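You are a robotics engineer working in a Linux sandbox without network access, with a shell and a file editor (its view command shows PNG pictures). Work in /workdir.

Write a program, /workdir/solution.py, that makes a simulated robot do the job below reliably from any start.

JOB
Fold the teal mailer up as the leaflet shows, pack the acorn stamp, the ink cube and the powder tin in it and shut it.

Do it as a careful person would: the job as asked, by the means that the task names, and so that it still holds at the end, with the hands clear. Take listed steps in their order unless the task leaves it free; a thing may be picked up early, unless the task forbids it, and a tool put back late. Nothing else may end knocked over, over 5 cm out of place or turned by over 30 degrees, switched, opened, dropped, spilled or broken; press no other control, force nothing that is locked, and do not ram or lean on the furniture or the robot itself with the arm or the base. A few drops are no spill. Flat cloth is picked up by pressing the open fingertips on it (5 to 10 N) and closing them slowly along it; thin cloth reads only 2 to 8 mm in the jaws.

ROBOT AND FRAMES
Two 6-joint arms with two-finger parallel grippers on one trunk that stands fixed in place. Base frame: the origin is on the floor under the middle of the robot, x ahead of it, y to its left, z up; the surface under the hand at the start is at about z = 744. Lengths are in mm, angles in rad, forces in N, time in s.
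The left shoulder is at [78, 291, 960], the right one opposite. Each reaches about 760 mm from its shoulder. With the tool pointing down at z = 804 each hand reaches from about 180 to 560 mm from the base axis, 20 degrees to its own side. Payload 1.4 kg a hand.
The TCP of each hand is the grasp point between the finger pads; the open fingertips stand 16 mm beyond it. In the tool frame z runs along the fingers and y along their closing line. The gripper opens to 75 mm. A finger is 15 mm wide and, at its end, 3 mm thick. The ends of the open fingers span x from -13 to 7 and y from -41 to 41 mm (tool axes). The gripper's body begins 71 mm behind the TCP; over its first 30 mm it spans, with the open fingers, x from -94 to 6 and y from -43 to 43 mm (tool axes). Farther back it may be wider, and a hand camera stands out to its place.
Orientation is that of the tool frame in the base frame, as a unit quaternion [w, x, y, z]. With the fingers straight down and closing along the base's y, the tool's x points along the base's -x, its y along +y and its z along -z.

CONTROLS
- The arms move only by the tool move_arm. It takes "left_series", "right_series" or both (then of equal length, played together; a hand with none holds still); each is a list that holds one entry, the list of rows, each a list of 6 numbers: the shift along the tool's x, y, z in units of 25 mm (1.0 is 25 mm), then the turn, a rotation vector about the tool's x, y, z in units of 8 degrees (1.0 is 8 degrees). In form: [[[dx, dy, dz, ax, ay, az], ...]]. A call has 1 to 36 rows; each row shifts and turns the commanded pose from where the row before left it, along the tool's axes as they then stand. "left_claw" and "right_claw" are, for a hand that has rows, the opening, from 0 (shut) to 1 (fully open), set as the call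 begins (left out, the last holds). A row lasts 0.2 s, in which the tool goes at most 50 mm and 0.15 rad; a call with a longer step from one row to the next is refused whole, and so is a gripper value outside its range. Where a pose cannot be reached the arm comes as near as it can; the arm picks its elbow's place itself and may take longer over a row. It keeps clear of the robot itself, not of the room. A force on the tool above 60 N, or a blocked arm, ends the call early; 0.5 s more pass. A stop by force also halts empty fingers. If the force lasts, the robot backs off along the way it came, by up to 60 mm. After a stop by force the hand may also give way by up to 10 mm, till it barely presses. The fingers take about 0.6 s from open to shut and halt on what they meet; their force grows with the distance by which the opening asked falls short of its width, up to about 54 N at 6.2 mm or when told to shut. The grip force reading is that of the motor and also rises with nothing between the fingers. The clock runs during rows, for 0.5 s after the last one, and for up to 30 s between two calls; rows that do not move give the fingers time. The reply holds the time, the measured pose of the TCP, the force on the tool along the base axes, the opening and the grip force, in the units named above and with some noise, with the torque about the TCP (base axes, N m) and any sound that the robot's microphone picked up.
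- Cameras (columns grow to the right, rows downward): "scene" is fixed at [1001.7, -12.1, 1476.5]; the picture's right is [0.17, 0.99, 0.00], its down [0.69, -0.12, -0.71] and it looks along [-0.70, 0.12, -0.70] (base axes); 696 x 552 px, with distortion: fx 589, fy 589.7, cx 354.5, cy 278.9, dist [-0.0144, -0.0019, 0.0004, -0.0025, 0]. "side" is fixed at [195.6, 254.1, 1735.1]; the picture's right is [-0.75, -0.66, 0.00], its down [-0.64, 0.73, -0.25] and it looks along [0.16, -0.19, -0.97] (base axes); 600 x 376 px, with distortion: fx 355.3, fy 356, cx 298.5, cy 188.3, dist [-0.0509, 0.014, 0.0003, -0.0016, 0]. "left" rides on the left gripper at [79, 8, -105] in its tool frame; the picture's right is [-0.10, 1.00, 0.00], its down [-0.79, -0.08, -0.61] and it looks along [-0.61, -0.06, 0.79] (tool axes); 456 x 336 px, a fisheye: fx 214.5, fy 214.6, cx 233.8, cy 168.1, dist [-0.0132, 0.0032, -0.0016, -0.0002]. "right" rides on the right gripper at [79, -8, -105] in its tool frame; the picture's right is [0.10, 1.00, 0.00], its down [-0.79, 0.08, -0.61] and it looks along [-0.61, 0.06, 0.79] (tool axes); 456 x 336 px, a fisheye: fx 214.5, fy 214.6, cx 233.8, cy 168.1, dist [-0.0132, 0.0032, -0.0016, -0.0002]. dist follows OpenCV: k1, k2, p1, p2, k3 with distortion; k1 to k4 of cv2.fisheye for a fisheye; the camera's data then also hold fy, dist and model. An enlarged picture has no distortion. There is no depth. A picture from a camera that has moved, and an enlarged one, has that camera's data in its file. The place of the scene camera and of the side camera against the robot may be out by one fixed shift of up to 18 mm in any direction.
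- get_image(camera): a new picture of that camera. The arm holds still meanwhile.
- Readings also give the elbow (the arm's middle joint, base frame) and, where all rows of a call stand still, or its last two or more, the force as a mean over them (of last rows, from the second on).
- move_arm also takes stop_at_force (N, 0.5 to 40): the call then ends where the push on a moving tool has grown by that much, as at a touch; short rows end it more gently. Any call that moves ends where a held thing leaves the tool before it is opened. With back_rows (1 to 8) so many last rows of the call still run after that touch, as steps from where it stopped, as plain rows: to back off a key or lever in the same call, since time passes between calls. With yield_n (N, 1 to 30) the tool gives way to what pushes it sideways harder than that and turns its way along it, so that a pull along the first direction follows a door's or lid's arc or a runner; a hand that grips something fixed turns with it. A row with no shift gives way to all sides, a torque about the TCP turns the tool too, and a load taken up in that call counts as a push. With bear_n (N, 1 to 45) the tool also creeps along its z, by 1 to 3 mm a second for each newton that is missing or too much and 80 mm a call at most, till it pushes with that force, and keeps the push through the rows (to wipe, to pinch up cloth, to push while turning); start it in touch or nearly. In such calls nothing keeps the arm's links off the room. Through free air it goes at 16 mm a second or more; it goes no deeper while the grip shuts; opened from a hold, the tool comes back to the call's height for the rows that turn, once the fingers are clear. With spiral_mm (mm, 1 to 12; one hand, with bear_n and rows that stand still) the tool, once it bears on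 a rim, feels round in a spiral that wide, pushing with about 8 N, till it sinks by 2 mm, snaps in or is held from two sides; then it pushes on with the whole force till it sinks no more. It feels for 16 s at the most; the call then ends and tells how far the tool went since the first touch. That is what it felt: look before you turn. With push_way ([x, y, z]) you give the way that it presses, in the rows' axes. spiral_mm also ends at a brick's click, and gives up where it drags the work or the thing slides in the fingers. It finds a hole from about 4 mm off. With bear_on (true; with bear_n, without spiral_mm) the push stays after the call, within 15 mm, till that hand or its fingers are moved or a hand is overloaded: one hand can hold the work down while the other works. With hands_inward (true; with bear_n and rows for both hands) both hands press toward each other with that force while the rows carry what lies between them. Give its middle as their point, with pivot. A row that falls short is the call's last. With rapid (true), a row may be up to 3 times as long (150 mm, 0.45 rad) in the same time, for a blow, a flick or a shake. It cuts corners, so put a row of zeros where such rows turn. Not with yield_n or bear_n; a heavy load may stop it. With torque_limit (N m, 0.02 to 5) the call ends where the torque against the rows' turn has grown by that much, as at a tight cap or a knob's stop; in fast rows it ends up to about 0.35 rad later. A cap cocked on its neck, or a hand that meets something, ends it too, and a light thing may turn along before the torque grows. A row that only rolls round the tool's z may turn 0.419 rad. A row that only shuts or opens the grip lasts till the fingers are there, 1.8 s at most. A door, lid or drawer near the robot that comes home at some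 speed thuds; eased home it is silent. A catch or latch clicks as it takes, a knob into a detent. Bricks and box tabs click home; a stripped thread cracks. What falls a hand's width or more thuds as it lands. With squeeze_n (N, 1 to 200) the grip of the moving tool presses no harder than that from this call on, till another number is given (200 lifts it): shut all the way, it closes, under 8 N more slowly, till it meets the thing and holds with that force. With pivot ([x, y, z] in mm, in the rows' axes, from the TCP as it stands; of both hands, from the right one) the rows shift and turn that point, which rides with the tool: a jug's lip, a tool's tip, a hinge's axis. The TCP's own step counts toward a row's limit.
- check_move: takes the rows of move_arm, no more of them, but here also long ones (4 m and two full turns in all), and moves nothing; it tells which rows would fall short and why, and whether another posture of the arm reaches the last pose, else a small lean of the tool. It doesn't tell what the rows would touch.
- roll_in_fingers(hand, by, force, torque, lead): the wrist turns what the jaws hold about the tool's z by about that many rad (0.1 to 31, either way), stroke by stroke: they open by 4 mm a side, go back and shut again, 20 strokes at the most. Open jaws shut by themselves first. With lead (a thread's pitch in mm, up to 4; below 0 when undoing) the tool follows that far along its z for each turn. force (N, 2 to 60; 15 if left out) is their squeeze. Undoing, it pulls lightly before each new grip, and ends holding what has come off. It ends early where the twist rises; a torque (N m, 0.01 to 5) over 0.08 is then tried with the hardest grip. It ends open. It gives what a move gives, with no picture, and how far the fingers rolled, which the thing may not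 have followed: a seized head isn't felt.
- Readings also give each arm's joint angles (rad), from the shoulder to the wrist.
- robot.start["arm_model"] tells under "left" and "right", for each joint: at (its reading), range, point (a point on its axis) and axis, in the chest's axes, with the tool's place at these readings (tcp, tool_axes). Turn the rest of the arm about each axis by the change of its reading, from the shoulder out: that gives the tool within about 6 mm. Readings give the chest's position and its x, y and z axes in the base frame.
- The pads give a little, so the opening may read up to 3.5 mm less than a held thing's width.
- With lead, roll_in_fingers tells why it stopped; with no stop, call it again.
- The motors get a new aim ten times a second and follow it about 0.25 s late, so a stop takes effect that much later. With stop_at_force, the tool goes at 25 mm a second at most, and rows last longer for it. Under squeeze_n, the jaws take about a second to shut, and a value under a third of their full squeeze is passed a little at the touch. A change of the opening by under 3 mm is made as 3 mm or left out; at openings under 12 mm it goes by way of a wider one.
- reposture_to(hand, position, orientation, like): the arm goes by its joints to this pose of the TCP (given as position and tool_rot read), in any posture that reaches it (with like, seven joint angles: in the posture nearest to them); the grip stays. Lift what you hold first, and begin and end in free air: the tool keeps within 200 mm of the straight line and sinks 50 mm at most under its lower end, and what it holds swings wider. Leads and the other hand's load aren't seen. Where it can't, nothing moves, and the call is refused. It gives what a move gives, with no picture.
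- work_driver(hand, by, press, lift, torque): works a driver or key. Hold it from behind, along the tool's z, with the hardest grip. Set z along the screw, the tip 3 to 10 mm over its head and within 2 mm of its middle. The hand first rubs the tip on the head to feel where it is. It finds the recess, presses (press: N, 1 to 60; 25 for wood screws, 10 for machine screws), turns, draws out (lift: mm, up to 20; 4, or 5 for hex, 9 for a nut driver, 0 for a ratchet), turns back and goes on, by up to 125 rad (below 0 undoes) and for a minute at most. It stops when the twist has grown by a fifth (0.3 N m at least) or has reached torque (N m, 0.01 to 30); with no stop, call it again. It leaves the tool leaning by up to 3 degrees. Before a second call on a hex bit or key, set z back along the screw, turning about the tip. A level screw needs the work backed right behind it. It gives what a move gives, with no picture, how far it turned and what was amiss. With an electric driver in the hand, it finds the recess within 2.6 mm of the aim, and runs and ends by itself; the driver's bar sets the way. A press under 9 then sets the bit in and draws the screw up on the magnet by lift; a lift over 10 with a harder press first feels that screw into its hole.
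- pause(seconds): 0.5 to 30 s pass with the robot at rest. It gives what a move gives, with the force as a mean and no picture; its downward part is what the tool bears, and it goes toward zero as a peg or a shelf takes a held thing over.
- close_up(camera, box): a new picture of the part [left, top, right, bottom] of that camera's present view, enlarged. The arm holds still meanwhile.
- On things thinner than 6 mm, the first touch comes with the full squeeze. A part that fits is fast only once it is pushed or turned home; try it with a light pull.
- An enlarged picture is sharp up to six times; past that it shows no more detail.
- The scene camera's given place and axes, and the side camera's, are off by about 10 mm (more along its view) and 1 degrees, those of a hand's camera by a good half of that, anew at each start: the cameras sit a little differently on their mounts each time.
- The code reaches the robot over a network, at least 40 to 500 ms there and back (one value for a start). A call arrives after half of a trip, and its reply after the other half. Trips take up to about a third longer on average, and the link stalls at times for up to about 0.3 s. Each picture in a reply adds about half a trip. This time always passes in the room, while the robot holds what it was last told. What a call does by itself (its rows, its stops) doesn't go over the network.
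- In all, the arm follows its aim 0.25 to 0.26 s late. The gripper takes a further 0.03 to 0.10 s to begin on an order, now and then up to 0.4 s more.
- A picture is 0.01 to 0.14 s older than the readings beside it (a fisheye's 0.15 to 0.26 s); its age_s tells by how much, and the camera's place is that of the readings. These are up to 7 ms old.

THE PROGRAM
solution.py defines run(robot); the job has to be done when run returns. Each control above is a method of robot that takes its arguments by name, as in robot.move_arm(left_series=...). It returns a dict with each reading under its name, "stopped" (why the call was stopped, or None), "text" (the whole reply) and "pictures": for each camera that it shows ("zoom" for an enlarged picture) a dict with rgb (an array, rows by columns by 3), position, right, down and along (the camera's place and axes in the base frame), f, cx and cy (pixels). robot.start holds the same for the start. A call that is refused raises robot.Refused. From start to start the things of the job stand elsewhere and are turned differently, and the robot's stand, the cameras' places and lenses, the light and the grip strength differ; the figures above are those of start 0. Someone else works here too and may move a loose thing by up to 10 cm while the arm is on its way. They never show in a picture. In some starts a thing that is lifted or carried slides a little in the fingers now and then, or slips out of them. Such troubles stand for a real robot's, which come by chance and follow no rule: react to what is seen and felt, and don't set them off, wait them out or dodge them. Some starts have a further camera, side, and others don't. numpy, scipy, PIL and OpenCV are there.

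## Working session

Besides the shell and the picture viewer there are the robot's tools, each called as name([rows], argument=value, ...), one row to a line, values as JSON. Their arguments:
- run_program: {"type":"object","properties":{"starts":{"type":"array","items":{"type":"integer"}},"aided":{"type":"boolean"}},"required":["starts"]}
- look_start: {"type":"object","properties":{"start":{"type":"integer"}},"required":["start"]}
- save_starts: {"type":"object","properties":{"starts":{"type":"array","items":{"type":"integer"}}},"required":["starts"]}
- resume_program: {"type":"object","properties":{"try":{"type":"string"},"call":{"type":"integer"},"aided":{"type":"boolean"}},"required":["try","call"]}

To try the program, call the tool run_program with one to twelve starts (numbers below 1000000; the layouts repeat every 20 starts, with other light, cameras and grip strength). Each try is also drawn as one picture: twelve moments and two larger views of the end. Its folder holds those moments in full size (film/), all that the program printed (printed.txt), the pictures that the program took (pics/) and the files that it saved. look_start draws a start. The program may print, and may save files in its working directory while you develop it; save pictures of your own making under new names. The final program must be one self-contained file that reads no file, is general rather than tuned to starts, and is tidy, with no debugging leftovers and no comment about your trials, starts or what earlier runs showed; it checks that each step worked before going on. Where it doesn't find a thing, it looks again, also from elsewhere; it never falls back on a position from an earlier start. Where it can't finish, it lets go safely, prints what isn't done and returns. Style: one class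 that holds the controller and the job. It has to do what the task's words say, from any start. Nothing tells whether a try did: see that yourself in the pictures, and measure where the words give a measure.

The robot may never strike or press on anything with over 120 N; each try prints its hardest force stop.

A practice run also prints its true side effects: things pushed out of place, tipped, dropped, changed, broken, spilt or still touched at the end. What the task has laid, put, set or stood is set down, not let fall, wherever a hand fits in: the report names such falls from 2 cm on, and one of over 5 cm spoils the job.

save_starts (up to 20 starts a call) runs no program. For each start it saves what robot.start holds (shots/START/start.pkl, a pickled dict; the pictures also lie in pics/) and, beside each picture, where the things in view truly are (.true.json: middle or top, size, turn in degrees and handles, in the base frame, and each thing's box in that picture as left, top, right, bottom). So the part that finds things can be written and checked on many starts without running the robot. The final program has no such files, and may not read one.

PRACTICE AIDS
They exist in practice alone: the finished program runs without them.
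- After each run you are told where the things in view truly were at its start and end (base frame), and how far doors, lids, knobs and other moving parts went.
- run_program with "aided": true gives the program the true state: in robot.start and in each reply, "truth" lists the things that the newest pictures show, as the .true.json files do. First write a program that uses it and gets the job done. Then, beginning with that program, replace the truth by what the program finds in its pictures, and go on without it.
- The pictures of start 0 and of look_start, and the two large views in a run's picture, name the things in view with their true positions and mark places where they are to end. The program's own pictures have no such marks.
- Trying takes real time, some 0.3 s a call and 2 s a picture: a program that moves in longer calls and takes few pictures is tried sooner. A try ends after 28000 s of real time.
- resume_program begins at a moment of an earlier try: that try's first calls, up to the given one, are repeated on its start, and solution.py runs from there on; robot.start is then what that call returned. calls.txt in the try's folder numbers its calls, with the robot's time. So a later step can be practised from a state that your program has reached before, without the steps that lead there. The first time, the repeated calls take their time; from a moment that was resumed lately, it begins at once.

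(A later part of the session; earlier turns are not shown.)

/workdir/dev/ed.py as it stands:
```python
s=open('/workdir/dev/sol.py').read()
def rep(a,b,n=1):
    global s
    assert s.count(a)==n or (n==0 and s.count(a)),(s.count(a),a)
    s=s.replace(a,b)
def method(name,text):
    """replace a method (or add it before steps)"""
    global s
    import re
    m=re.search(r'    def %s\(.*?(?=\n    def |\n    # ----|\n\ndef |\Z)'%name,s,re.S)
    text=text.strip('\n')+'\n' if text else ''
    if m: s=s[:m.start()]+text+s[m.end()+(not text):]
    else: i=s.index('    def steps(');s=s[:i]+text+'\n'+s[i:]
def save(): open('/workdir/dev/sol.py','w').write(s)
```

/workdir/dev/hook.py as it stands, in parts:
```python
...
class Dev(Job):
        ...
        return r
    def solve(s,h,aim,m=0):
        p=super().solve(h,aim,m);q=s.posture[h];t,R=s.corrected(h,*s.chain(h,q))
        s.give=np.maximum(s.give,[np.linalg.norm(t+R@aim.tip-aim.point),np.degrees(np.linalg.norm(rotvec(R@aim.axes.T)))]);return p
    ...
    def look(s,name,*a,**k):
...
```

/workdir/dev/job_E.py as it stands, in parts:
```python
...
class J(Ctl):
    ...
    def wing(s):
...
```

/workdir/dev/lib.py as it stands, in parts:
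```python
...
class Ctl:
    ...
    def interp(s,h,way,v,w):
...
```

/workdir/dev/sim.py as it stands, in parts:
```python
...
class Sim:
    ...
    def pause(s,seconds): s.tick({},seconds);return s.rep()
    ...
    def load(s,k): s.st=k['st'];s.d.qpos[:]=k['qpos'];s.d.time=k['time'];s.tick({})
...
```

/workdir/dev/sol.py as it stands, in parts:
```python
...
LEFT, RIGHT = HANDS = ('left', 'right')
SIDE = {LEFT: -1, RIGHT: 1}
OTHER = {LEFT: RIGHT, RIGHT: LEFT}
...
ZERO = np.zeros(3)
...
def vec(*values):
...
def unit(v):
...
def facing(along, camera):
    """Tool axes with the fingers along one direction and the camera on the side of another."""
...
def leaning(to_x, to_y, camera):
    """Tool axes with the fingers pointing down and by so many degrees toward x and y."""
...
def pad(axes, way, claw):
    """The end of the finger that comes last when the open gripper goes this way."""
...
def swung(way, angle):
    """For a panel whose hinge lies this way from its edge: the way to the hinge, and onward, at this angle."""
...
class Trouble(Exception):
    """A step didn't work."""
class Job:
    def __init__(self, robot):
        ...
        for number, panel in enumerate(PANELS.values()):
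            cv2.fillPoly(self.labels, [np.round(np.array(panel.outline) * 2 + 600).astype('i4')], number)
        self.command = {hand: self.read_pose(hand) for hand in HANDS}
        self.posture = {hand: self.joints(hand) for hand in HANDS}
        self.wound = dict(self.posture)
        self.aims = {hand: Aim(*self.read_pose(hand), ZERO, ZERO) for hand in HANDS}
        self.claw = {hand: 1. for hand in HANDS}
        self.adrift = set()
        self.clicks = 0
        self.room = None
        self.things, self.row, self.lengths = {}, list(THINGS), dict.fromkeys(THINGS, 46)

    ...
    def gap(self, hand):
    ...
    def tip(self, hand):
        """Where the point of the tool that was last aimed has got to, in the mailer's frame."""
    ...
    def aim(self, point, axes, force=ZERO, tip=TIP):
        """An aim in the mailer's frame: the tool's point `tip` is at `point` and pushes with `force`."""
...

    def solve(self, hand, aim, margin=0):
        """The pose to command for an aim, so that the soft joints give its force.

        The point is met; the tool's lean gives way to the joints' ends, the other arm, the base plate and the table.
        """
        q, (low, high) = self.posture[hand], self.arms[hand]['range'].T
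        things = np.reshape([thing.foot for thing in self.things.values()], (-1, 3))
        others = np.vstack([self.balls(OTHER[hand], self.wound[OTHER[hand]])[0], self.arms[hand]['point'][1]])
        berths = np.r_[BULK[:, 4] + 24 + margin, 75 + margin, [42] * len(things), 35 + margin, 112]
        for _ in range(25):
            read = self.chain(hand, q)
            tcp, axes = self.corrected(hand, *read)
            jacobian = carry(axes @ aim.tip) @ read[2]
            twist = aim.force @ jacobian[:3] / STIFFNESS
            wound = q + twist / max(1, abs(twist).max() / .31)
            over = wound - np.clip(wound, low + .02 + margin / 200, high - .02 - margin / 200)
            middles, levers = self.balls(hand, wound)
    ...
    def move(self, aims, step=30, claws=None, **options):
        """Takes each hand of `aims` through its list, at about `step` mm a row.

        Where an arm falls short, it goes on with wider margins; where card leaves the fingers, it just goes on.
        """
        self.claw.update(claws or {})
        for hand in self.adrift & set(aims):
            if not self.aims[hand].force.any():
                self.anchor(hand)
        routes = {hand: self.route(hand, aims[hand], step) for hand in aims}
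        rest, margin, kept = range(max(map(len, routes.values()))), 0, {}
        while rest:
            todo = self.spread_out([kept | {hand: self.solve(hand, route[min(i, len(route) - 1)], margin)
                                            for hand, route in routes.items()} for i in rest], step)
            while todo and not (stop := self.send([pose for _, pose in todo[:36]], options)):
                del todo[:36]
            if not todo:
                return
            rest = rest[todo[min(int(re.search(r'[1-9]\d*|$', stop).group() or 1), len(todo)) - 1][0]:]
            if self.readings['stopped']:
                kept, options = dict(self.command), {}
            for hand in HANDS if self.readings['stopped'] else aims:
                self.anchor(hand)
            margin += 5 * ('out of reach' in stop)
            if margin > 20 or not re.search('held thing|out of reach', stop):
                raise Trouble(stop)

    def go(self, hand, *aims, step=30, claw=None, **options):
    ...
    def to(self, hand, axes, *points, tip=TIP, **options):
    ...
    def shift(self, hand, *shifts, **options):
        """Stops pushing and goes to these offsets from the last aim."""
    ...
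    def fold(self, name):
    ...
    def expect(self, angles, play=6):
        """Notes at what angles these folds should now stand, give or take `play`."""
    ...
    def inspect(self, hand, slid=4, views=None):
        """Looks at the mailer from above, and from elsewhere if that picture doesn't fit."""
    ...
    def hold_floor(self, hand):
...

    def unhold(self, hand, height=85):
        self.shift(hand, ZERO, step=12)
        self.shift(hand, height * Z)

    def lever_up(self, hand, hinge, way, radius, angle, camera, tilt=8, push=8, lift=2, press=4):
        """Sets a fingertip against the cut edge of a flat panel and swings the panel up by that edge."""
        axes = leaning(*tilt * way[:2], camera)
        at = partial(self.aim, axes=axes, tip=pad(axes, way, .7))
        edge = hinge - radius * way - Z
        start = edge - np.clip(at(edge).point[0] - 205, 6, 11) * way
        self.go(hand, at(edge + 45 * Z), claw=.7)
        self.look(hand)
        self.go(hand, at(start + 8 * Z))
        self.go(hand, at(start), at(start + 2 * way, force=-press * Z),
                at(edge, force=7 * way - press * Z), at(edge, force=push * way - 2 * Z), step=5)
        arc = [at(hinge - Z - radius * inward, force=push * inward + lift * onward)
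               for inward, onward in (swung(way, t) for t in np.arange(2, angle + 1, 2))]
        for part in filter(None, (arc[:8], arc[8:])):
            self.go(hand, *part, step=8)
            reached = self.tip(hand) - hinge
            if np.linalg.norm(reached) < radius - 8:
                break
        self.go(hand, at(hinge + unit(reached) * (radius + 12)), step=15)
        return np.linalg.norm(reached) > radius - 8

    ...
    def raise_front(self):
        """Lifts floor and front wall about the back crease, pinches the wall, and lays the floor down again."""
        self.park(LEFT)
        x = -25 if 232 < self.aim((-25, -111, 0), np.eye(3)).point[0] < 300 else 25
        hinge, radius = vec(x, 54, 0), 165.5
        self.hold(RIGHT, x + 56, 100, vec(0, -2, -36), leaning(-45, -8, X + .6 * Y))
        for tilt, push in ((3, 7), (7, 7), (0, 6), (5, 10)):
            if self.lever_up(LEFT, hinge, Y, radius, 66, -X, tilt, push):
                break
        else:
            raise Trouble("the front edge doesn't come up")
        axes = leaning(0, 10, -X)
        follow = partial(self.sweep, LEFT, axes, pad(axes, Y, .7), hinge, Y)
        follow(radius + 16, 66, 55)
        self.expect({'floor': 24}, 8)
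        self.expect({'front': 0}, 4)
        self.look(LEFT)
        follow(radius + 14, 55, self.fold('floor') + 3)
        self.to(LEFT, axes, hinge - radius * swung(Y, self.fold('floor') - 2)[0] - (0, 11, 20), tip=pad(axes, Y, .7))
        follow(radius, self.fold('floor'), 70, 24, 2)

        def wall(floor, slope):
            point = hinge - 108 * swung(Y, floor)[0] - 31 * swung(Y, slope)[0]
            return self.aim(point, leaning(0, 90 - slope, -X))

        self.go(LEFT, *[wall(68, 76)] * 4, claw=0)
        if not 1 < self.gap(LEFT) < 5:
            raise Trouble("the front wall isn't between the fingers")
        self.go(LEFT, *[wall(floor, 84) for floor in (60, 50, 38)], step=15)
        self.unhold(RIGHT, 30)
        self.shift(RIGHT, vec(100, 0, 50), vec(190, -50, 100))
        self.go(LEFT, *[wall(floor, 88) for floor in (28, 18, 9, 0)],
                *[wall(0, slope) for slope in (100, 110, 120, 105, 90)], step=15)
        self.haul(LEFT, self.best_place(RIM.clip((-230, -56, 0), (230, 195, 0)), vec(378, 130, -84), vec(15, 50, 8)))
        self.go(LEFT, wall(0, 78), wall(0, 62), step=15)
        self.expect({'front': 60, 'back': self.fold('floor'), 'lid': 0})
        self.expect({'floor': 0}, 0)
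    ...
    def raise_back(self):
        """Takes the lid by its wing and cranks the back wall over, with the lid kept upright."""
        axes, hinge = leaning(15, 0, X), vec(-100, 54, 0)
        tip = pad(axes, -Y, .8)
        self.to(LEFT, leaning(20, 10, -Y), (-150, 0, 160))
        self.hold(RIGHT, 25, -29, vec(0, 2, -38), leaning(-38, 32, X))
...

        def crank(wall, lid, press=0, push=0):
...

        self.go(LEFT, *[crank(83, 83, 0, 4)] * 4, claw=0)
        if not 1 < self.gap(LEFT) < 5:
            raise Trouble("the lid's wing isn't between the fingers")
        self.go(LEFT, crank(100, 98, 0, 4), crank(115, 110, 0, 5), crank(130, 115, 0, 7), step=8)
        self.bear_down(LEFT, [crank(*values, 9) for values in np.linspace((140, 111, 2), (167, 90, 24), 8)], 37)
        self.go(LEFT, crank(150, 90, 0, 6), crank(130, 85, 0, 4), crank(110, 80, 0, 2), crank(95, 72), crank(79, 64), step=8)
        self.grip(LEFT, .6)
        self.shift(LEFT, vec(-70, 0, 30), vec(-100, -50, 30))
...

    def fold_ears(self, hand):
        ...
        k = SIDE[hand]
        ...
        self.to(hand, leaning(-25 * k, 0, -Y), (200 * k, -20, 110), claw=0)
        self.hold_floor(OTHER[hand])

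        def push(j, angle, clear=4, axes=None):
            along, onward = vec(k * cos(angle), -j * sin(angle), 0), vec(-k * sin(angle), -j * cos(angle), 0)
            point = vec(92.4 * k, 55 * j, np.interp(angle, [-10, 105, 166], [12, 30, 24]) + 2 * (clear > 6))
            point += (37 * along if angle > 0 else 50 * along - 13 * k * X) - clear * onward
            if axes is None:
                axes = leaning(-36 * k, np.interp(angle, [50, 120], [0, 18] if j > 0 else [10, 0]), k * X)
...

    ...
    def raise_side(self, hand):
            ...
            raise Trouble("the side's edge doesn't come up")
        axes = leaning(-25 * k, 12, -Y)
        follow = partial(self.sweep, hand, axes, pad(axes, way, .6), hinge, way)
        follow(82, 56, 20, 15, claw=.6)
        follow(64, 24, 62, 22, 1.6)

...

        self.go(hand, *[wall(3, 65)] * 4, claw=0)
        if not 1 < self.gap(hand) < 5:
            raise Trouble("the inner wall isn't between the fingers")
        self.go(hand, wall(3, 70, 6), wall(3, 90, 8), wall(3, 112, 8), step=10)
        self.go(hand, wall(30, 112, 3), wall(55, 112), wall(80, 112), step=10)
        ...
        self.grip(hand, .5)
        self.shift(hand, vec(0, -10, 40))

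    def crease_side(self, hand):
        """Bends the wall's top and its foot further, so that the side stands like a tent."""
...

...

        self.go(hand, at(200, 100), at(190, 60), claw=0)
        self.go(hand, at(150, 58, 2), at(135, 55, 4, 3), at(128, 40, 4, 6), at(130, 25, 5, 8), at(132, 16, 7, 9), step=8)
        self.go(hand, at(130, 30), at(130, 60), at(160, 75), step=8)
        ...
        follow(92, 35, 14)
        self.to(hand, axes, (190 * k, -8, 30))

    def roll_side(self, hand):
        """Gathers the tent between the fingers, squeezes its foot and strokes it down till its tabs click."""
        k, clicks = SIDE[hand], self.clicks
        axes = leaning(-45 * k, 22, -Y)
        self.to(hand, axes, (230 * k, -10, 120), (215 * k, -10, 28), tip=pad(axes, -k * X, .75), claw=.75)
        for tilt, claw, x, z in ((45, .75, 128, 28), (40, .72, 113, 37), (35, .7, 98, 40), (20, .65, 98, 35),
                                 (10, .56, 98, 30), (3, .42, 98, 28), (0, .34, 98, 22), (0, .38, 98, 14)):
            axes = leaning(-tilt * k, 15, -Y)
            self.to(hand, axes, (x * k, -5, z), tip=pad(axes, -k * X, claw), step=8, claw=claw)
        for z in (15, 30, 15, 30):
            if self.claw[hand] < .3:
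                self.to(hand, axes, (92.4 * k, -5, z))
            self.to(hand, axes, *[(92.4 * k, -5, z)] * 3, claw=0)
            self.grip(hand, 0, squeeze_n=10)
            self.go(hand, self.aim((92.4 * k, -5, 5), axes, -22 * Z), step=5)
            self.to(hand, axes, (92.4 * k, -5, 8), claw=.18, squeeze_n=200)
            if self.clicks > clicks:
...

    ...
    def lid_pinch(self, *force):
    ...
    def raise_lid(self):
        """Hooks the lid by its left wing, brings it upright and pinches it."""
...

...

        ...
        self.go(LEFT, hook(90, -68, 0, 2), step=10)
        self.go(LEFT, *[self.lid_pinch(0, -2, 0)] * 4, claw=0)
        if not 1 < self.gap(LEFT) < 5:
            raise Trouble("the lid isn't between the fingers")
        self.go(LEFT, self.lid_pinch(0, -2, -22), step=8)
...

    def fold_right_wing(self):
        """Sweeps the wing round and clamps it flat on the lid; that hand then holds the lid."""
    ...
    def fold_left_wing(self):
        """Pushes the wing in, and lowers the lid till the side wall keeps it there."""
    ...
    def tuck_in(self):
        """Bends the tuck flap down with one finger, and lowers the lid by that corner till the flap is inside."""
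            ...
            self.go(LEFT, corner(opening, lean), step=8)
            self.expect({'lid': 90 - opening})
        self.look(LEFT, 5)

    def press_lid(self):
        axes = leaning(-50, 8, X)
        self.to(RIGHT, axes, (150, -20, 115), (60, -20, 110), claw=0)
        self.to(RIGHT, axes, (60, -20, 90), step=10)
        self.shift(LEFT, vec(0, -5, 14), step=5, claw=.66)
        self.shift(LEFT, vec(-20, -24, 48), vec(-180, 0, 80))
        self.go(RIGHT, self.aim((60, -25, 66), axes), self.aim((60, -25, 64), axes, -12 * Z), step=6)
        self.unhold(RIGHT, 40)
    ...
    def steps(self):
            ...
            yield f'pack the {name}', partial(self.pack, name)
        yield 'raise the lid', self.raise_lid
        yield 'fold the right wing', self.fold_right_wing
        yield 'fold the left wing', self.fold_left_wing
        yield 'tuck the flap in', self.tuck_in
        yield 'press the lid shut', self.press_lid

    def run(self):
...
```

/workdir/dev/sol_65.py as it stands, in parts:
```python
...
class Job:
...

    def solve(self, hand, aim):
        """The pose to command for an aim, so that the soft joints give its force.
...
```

```bash
cd /workdir/dev && cat > e1.py <<'E'
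from ed import *
method('lever_up','''
    def lever_up(self, hand, hinge, way, radius, angle, camera, claw, tilt, push, veer=0):
        """Sets a fingertip against the cut edge of a flat panel and swings the panel up by that edge.

        Once the edge is off the table, the hand leans aside by `veer`.
        """
        def at(point, force=ZERO, lifted=0):
            axes = leaning(tilt * way[0] + np.interp(lifted, [4, 24], [0, veer]), tilt * way[1], camera)
            return self.aim(point, axes, force, pad(axes, way, claw) - 6 * X * (veer > 0))

        edge = hinge - radius * way - Z
        start = edge - np.clip(at(edge).point[0] - 195, 6, 11) * way
        self.go(hand, at(edge + 60 * Z, lifted=24), claw=claw)
        self.go(hand, at(start + 25 * Z))
        self.look(hand)
        self.go(hand, at(start + 8 * Z))
        self.go(hand, at(start), at(start + 2 * way, -4 * Z), at(edge, 7 * way - 4 * Z), at(edge, push * way - 2 * Z), step=5)
        arc = {t: swung(way, t) for t in range(2, angle + 1, 2)}
        self.go(hand, *[at(hinge - Z - radius * inward, push * inward + 1.8 * onward, t)
                        for t, (inward, onward) in arc.items()], step=8)
        self.go(hand, at(hinge + unit(self.tip(hand) - hinge) * (radius + 12), lifted=angle), step=15)
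''')
rep('''        for tilt, push in ((3, 7), (7, 7), (0, 6), (5, 10)):
            if self.lever_up(LEFT, hinge, Y, radius, 66, -X, tilt, push):
                break
        else:
            raise Trouble("the front edge doesn't come up")
        axes = leaning(0, 10, -X)
        follow = partial(self.sweep, LEFT, axes, pad(axes, Y, .7), hinge, Y)
        follow(radius + 16, 66, 55)
        self.expect({'floor': 24}, 8)
        self.expect({'front': 0}, 4)
        self.look(LEFT)
        follow(radius + 14, 55, self.fold('floor') + 3)
        self.to(LEFT, axes, hinge - radius * swung(Y, self.fold('floor') - 2)[0] - (0, 11, 20), tip=pad(axes, Y, .7))
        follow(radius, self.fold('floor'), 70, 24, 2)

        def wall(floor, slope):
            point = hinge - 108 * swung(Y, floor)[0] - 31 * swung(Y, slope)[0]
            return self.aim(point, leaning(0, 90 - slope, -X))

        self.go(LEFT, *[wall(68, 76)] * 4, claw=0)
        if not 1 < self.gap(LEFT) < 5:
            raise Trouble("the front wall isn't between the fingers")
''','''        axes = leaning(12, 10, -X)
        follow = partial(self.sweep, LEFT, axes, pad(axes, Y, .7), hinge, Y, claw=.7)

        def wall(floor, slope):
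            point = hinge - 108 * swung(Y, floor)[0] - 31 * swung(Y, slope)[0]
            return self.aim(point, facing(swung(Y, slope)[0] + .18 * X, -X))

        for tilt, push in ((2.5, 7), (6, 7), (0, 6), (4, 10), (2.5, 8)):
            self.lever_up(LEFT, hinge + 6 * X, Y, radius, 66, -X, 1, tilt, push, veer=13)
            follow(radius + 16, 66, 55)
            self.expect({'floor': 17}, 9)
            self.expect({'front': 0}, 4)
            self.look(LEFT)
            if self.fold('floor') < 11:
                follow(radius + 16, 55, 30)
                continue
            follow(radius + 14, 55, self.fold('floor') + 3)
            self.to(LEFT, axes, hinge - radius * swung(Y, self.fold('floor') - 2)[0] - (0, 11, 20), tip=pad(axes, Y, .7))
            follow(radius, self.fold('floor'), 70, 24, 2)
            if self.pinch(LEFT, wall(68, 76)):
                break
            follow(radius + 16, 66, 40)
        else:
            raise Trouble("the front edge doesn't come up")
''')
rep('''    def unhold(self''','''    def pinch(self, hand, aim):
        """Shuts the fingers at an aim; says whether card is between them."""
        self.go(hand, *[aim] * 4, claw=0)
        return 1 < self.gap(hand) < 5

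    def unhold(self''')
rep('''        self.go(LEFT, *[crank(83, 83, 0, 4)] * 4, claw=0)
        if not 1 < self.gap(LEFT) < 5:
''','''        if not self.pinch(LEFT, crank(83, 83, 0, 4)):
''')
rep('''        self.go(LEFT, *[self.lid_pinch(0, -2, 0)] * 4, claw=0)
        if not 1 < self.gap(LEFT) < 5:
''','''        if not self.pinch(LEFT, self.lid_pinch(0, -2, 0)):
''')
rep('''(167, 90, 24), 8)], 37)
''','''(167, 90, 24), 8)], 37)
        self.robot.pause(seconds=2)
''')
rep('''        for tilt, push in ((3, 7), (7, 7), (0, 6), (5, 10)):
            if self.lever_up(hand, hinge, way, 64, 56, -Y, tilt, push, 1.6):
                break
        else:
            raise Trouble("the side's edge doesn't come up")
        axes = leaning(-25 * k, 12, -Y)
        follow = partial(self.sweep, hand, axes, pad(axes, way, .6), hinge, way)
        follow(82, 56, 20, 15, claw=.6)
        follow(64, 24, 62, 22, 1.6)
''','''        axes = leaning(-25 * k, 12, -Y)
        follow = partial(self.sweep, hand, axes, pad(axes, way, .6), hinge, way, claw=.6)
''')
rep('''        self.go(hand, *[wall(3, 65)] * 4, claw=0)
        if not 1 < self.gap(hand) < 5:
            raise Trouble("the inner wall isn't between the fingers")
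''','''        for tilt, push in ((12, 7), (9, 7), (16, 6), (12, 10)):
            self.lever_up(hand, hinge, way, 64, 56, -Y, .3, tilt, push)
            follow(82, 56, 20, 15)
            follow(64, 24, 62, 22, 1.6)
            if self.pinch(hand, wall(3, 65)):
                break
        else:
            raise Trouble("the side's edge doesn't come up")
''')
rep('''        self.shift(hand, vec(0, -10, 40))
''','''        self.shift(hand, vec(0, -10, 40))
        self.expect({hand + ' outer': 42, hand + ' top': 35, hand + ' inner': 4})
''')
rep('''        self.go(hand, at(200, 100), at(190, 60), claw=0)
''','''        self.hold_floor(OTHER[hand])
        self.go(hand, at(200, 100), at(190, 60), claw=0)
''')
rep('''        self.to(hand, axes, (190 * k, -8, 30))
''','''        self.to(hand, axes, (190 * k, -8, 30))
        self.expect({hand + ' outer': 44, hand + ' top': 74, hand + ' inner': 6})

    def gather(self, hand):
        """Pushes the tent up over the ears with open fingers; says whether it went without catching."""
        k = SIDE[hand]
        first = leaning(-45 * k, 22, -Y)
        outside = partial(self.to, hand, first, tip=pad(first, -k * X, .75), claw=.75)
        outside((230 * k, -10, 120), (215 * k, -10, 28))
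        for tilt, claw, x, z in ((45, .75, 128, 28), (40, .72, 113, 37), (37, .7, 105, 39), (35, .7, 98, 40),
                                 (20, .65, 98, 35), (10, .56, 98, 30), (3, .42, 98, 28), (0, .34, 98, 22), (0, .38, 98, 14)):
            axes = leaning(-tilt * k, 15, -Y)
            self.to(hand, axes, (x * k, -5, z), tip=pad(axes, -k * X, claw), step=8, claw=claw)
            if self.load(hand) > 30:
                outside((150 * k, -10, 50), (215 * k, -10, 80), step=15)
                return False
        return True
''')
rep('''        axes = leaning(-45 * k, 22, -Y)
        self.to(hand, axes, (230 * k, -10, 120), (215 * k, -10, 28), tip=pad(axes, -k * X, .75), claw=.75)
        for tilt, claw, x, z in ((45, .75, 128, 28), (40, .72, 113, 37), (35, .7, 98, 40), (20, .65, 98, 35),
                                 (10, .56, 98, 30), (3, .42, 98, 28), (0, .34, 98, 22), (0, .38, 98, 14)):
            axes = leaning(-tilt * k, 15, -Y)
            self.to(hand, axes, (x * k, -5, z), tip=pad(axes, -k * X, claw), step=8, claw=claw)
''','''        self.hold_floor(OTHER[hand])
        if not self.gather(hand):
            self.draw_back_wall(hand)
            if not self.gather(hand):
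                raise Trouble('the side wall catches on the ears')
        axes = leaning(0, 15, -Y)
''')
rep('''    def roll_side(self''','''    def draw_back_wall(self, hand):
        """Draws the back wall upright by the lid's wing."""
        k = SIDE[hand]
        self.to(hand, leaning(-68 * k, 0, -Y), (200 * k, 130, 135), (115 * k, 130, 130), claw=0)
        self.to(hand, leaning(-68 * k, 0, -Y), (115 * k, 70, 135), (115 * k, 110, 135), (200 * k, 110, 135), step=12)

    def roll_side(self''')
rep("        self.clicks = 0\n","        self.clicks, self.margin = 0, 0\n")
rep("def solve(self, hand, aim, margin=0):","def solve(self, hand, aim):")
rep("        q, (low, high) = self.posture[hand], self.arms[hand]['range'].T\n","        q, (low, high), margin = self.posture[hand], self.arms[hand]['range'].T, self.margin\n")
rep("BULK[:, 4] + 24 + margin","BULK[:, 4] + 26 + margin")
rep("        rest, margin, kept = range(max(map(len, routes.values()))), 0, {}\n        while rest:\n","        rest, kept, self.margin = range(max(map(len, routes.values()))), {}, max(0, self.margin - 2)\n        for _ in range(8):\n")
rep("route[min(i, len(route) - 1)], margin)","route[min(i, len(route) - 1)])")
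rep('''            margin += 5 * ('out of reach' in stop)
            if margin > 20 or not re.search('held thing|out of reach', stop):
                raise Trouble(stop)
''','''            self.margin = min(22, self.margin + 5 * ('out of reach' in stop))
            if not re.search('held thing|out of reach', stop):
                break
        raise Trouble(stop)
''')
method('check','')
save()
E
python e1.py && sed -i 's/def solve(s,h,aim,m=0):/def solve(s,h,aim):/; s/super().solve(h,aim,m)/super().solve(h,aim)/' hook.py && STAY=1 ./s -p 283,190,-61 -t 2 | tail -40
```

```text
== 0 find the mailer, from call 0
 100 L -229 -80 192 e 1 0 0 F 3 -1 -1 g75 R 471 -80 192 e 1 0 0 F 2 1 0 g75 | X=283 Y=190 Z=737 yaw=-61
   X=283 Y=190 Z=737 yaw=-61
== 1 lay the mailer out, from call 2
   X=283 Y=190 Z=737 yaw=-61
== 2 raise the front wall, from call 3
 899 R 82 98 5 e 1 -2 -1 F 0 3 36 g2 |  {Rpad-/bw:31 Rpad+/bw:5}
 866 L 30 -112 59 e -1 0 0 F -3 2 2 g75 |  {!PLATE}
 867 L 32 -117 24 e 1 0 0 F -3 1 1 g75 |  {!PLATE}
 869 L 30 -118 7 e -1 0 0 F -2 -2 2 g75 |  {!PLATE}
 870 L 31 -111 -1 e 0 0 0 F 1 -7 1 g75 |  {Lpad+/floor:7 Lpad-/fw:6 !PLATE}
 872 L 27 -14 150 e -4 -1 0 F -1 -7 5 g75 | fw=4 bw=63 X=311 Y=209 Z=786 yaw=-63 tilt=64
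 874 L 27 -18 161 e 0 2 -1 F 0 2 -1 g75 | fw=0 bw=26 X=289 Y=197 Z=761 tilt=26
 917 L 24 -108 48 e -1 0 1 F -1 -2 2 g52 | bw=24 {!PLATE}
 918 L 29 1 133 e 4 1 1 F -1 -5 1 g53 | fw=3 bw=68 X=314 Y=210 Z=788 tilt=69 {Lpad-/fw:4}
 848 L 27 5 131 e 2 -1 1 F 2 -1 3 g4 | fw=9 bw=66 tilt=67 {Lpad-/fw:38 Lpad+/fw:46 Lfin+/fw:16 Lfin-/fw:14}
 924 L 28 -34 99 e 3 0 2 F 0 -2 4 g4 | fw=46 bw=37 X=293 Y=197 Z=771 tilt=38
 925 R 81 100 7 e 0 0 0 F 1 -5 0 g0 | fw=44 X=297 Y=201 yaw=-61
 926 GIVE 0 18 | 
 927 L 26 -52 32 e 1 2 1 F 1 1 4 g4 | fw=89 bw=27 X=284 Y=194 Z=737 tilt=0
   place 283 190 -61 -> 380 130 -84 room [99.]
 757 L 100 -1 32 e -2 2 1 F 0 0 2 g3 | X=381 Y=136 yaw=-84
 771 L 102 0 32 e 0 4 1 F 2 1 3 g3 | X=384
 930 L 25 -67 28 e 0 2 1 F 0 2 0 g4 | fw=62 X=382 Y=133
 933 GIVE 0 13 | 
 934 L 27 -71 28 e 0 0 0 F 0 0 0 g38 | fw=60
   fw=60 bw=26 X=382 Y=132 Z=737 yaw=-84
OK to 2 call 30 clock 64.4 
real 8
```

```bash
cd /workdir/dev && cat > e1.py <<'E'
from ed import *
rep('''            self.expect({'lid': 90 - opening})
        self.look(LEFT, 5)
''','''            self.expect({'lid': 90 - opening})
        self.look(LEFT, 5)
        axes = leaning(-50, 8, X)
        self.to(RIGHT, axes, (150, -20, 115), (60, -20, 110), claw=0)
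        self.to(RIGHT, axes, (60, -20, 90), step=10)
        self.shift(LEFT, vec(0, -5, 14), step=5, claw=.66)
        self.shift(LEFT, vec(-20, -24, 48), vec(-180, 0, 80))
        self.go(RIGHT, self.aim((60, -25, 66), axes), self.aim((60, -25, 64), axes, -12 * Z), step=6)
        self.unhold(RIGHT, 40)
''')
method('press_lid','''
    def shut_lid(self):
        """Gets wings and flap into the box, and presses the lid till it is seen to stay down."""
        if self.fold('lid') < 66:
            self.raise_lid()
            self.fold_right_wing()
            self.fold_left_wing()
            self.tuck_in()
        axes = leaning(-20, 8, X)
        for seconds in (2, 10, 30):
            self.to(RIGHT, axes, (0, -40, 110), claw=0)
            self.go(RIGHT, self.aim((0, -42, 64), axes), self.aim((0, -42, 61), axes, -15 * Z), step=6)
            self.robot.pause(seconds=seconds)
            self.unhold(RIGHT)
            self.expect({'tuck': 90, 'left wing': 90, 'right wing': 90}, 2)
            self.expect({'lid': 90}, 12)
            self.inspect(RIGHT, views=((220, -20, 110), (170, 20, 130), (130, -50, 170)))
            if not 66 < self.fold('lid') < 85:
                break
        if self.fold('lid') < 85:
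            raise Trouble("the lid doesn't stay shut")
''')
rep('''        yield 'raise the lid', self.raise_lid
        yield 'fold the right wing', self.fold_right_wing
        yield 'fold the left wing', self.fold_left_wing
        yield 'tuck the flap in', self.tuck_in
        yield 'press the lid shut', self.press_lid
''','''        yield 'shut the lid', self.shut_lid
''')
save()
E
python e1.py && ./s > /tmp/sim.txt; grep -n 'TROUBLE\|FAILED\|OK to\|STOP\|Error' /tmp/sim.txt; sed -n '/^== 8 /,/^== 11 /p' /tmp/sim.txt | cut -c1-150
```

```text
221:OK to 18 call 334 clock 573.8 
== 8 raise the left side, from call 127
 870 L -216 -5 -1 e 2 1 0 F -8 1 2 g23 |  {Lpad+/table:6 Lpad+/liw:7}
 872 L -189 -5 50 e 0 1 -2 F -6 1 1 g23 | lwt=14 liw=44
 874 L -197 -4 62 e 1 1 -1 F 1 0 -1 g22 | lwt=2 liw=17
 1069 L -182 -4 35 e -6 2 -1 F -6 1 1 g45 | low=3 lwt=13 liw=43 {Lpad+/liw:3}
 848 L -173 -4 41 e -1 4 0 F 0 1 0 g4 | fw=82 low=9 {Lpad+/liw:28 Lpad-/liw:32}
 1074 L -141 -4 44 e -3 4 2 F -9 1 2 g2 | lwt=67 liw=38 {Lfin+/liw:9 Lfin-/liw:9}
 1075 L -92 -7 93 e -2 1 -3 F -3 1 -6 g4 | bw=78 lfe=87 lbe=86 low=80 lwt=22 liw=11 X=379 {lfe/low:0 lbe/low:0}
 1076 L -139 -8 79 e 2 0 -1 F 2 2 -2 g4 | lfe=85 lbe=84 low=44 lwt=28 liw=17
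 1077 L -140 -8 79 e 0 0 0 F 0 0 0 g38 | low=38
   fw=82 bw=78 l=-31 lfe=85 lbe=84 low=38 lwt=29 liw=17 rfe=81 rbe=80 X=379 Y=129 Z=737 yaw=-83
== 9 crease the left side, from call 143
 1090 L -138 -8 15 e -6 0 -1 F -7 0 9 g2 | lfe=87 lbe=87 low=0 lwt=116 liw=41 {Lfin-/liwtab:1 Lpad+/liw:10 Lpad-/liw:2 lbe/liw:1 lbe/liwtab:1 lfe/liwt
 1091 L -160 -7 75 e 0 1 0 F 2 1 -1 g0 | lfe=85 lbe=83 low=34 lwt=59 liw=20
 1095 L -99 -9 44 e -3 -1 -2 F -7 1 1 g0 | lfe=90 lbe=90 low=90 {Lpad-/low:1 Lpad+/low:5 lbe/low:0 lfe/low:0 lbe/lwt:1}
 1096 L -136 -8 23 e 0 0 0 F 2 -1 1 g0 | lfe=85 lbe=83 low=44
   fw=81 bw=78 l=-31 lfe=85 lbe=83 low=44 lwt=59 liw=20 rfe=81 rbe=79 X=379 Y=129 Z=737 yaw=-83
== 10 roll the left side, from call 151
 1109 L -128 -7 29 e 0 -2 1 F -4 0 1 g56 | low=70 lwt=69 liw=23 {Lpad-/liw:2}
 1109 L -114 -5 37 e -1 0 0 F -3 2 0 g54 | low=72 {lbe/low:0}
 1109 L -108 -5 38 e -3 0 -1 F -4 1 1 g52 | low=74 lwt=71 liw=25 {lfe/low:0 Lpad+/low:1}
 1109 L -104 -5 38 e -6 0 -2 F -6 1 3 g53 | lbe=86 low=78
 1109 L -100 -4 35 e -2 1 0 F -4 0 1 g49 | lfe=88 lbe=88 low=85 lwt=78 liw=32 {lbe/liw:6}
 1109 L -98 -4 32 e 0 1 2 F -4 -2 6 g42 | lbe=90 low=88 lwt=82 liw=43 {lfe/liw:1 lbe/lwt:5}
 1109 L -97 -4 31 e 1 1 3 F -3 -2 8 g32 | lwt=84 liw=59 {lfe/lwt:1}
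 1109 L -98 -3 25 e 0 2 3 F -3 -2 9 g26 | liw=72 {Lfin+/low:1}
 1133 L -92 -2 17 e 0 3 2 F 0 0 4 g10 | low=90 lwt=66 liw=115 {Lpad+/low:24 Lfin+/low:24 Lpad-/liw:19 floor/liwtab:6 Lfin-/liw:14}
 1134 L -92 -2 16 e 0 3 1 F 0 0 2 g11 | lwt=73 liw=107
   heard: click, click
 1135 L -92 -2 4 e 1 3 -1 F 0 0 18 g11 | lfe=90 lwt=82 liw=98 {lbe/lwt:19 lfe/lwt:2}
 1136 L -92 -4 8 e 0 1 0 F 0 1 -2 g14 |  {floor/liwtab:0 lfe/liw:8 lbe/liw:8 Lpad+/low:25 Lfin+/low:25 Lpad-/liw:24 Lfin-/liw:24}
   fw=81 bw=80 l=-31 lfe=90 lbe=90 low=90 lwt=82 liw=98 rfe=80 rbe=79 X=379 Y=129 Z=737 yaw=-83
== 11 raise the right side, from call 168
```

```bash
cd /workdir
cp dev/sol.py dev/sol_73.py
```

```text
(no output)
```

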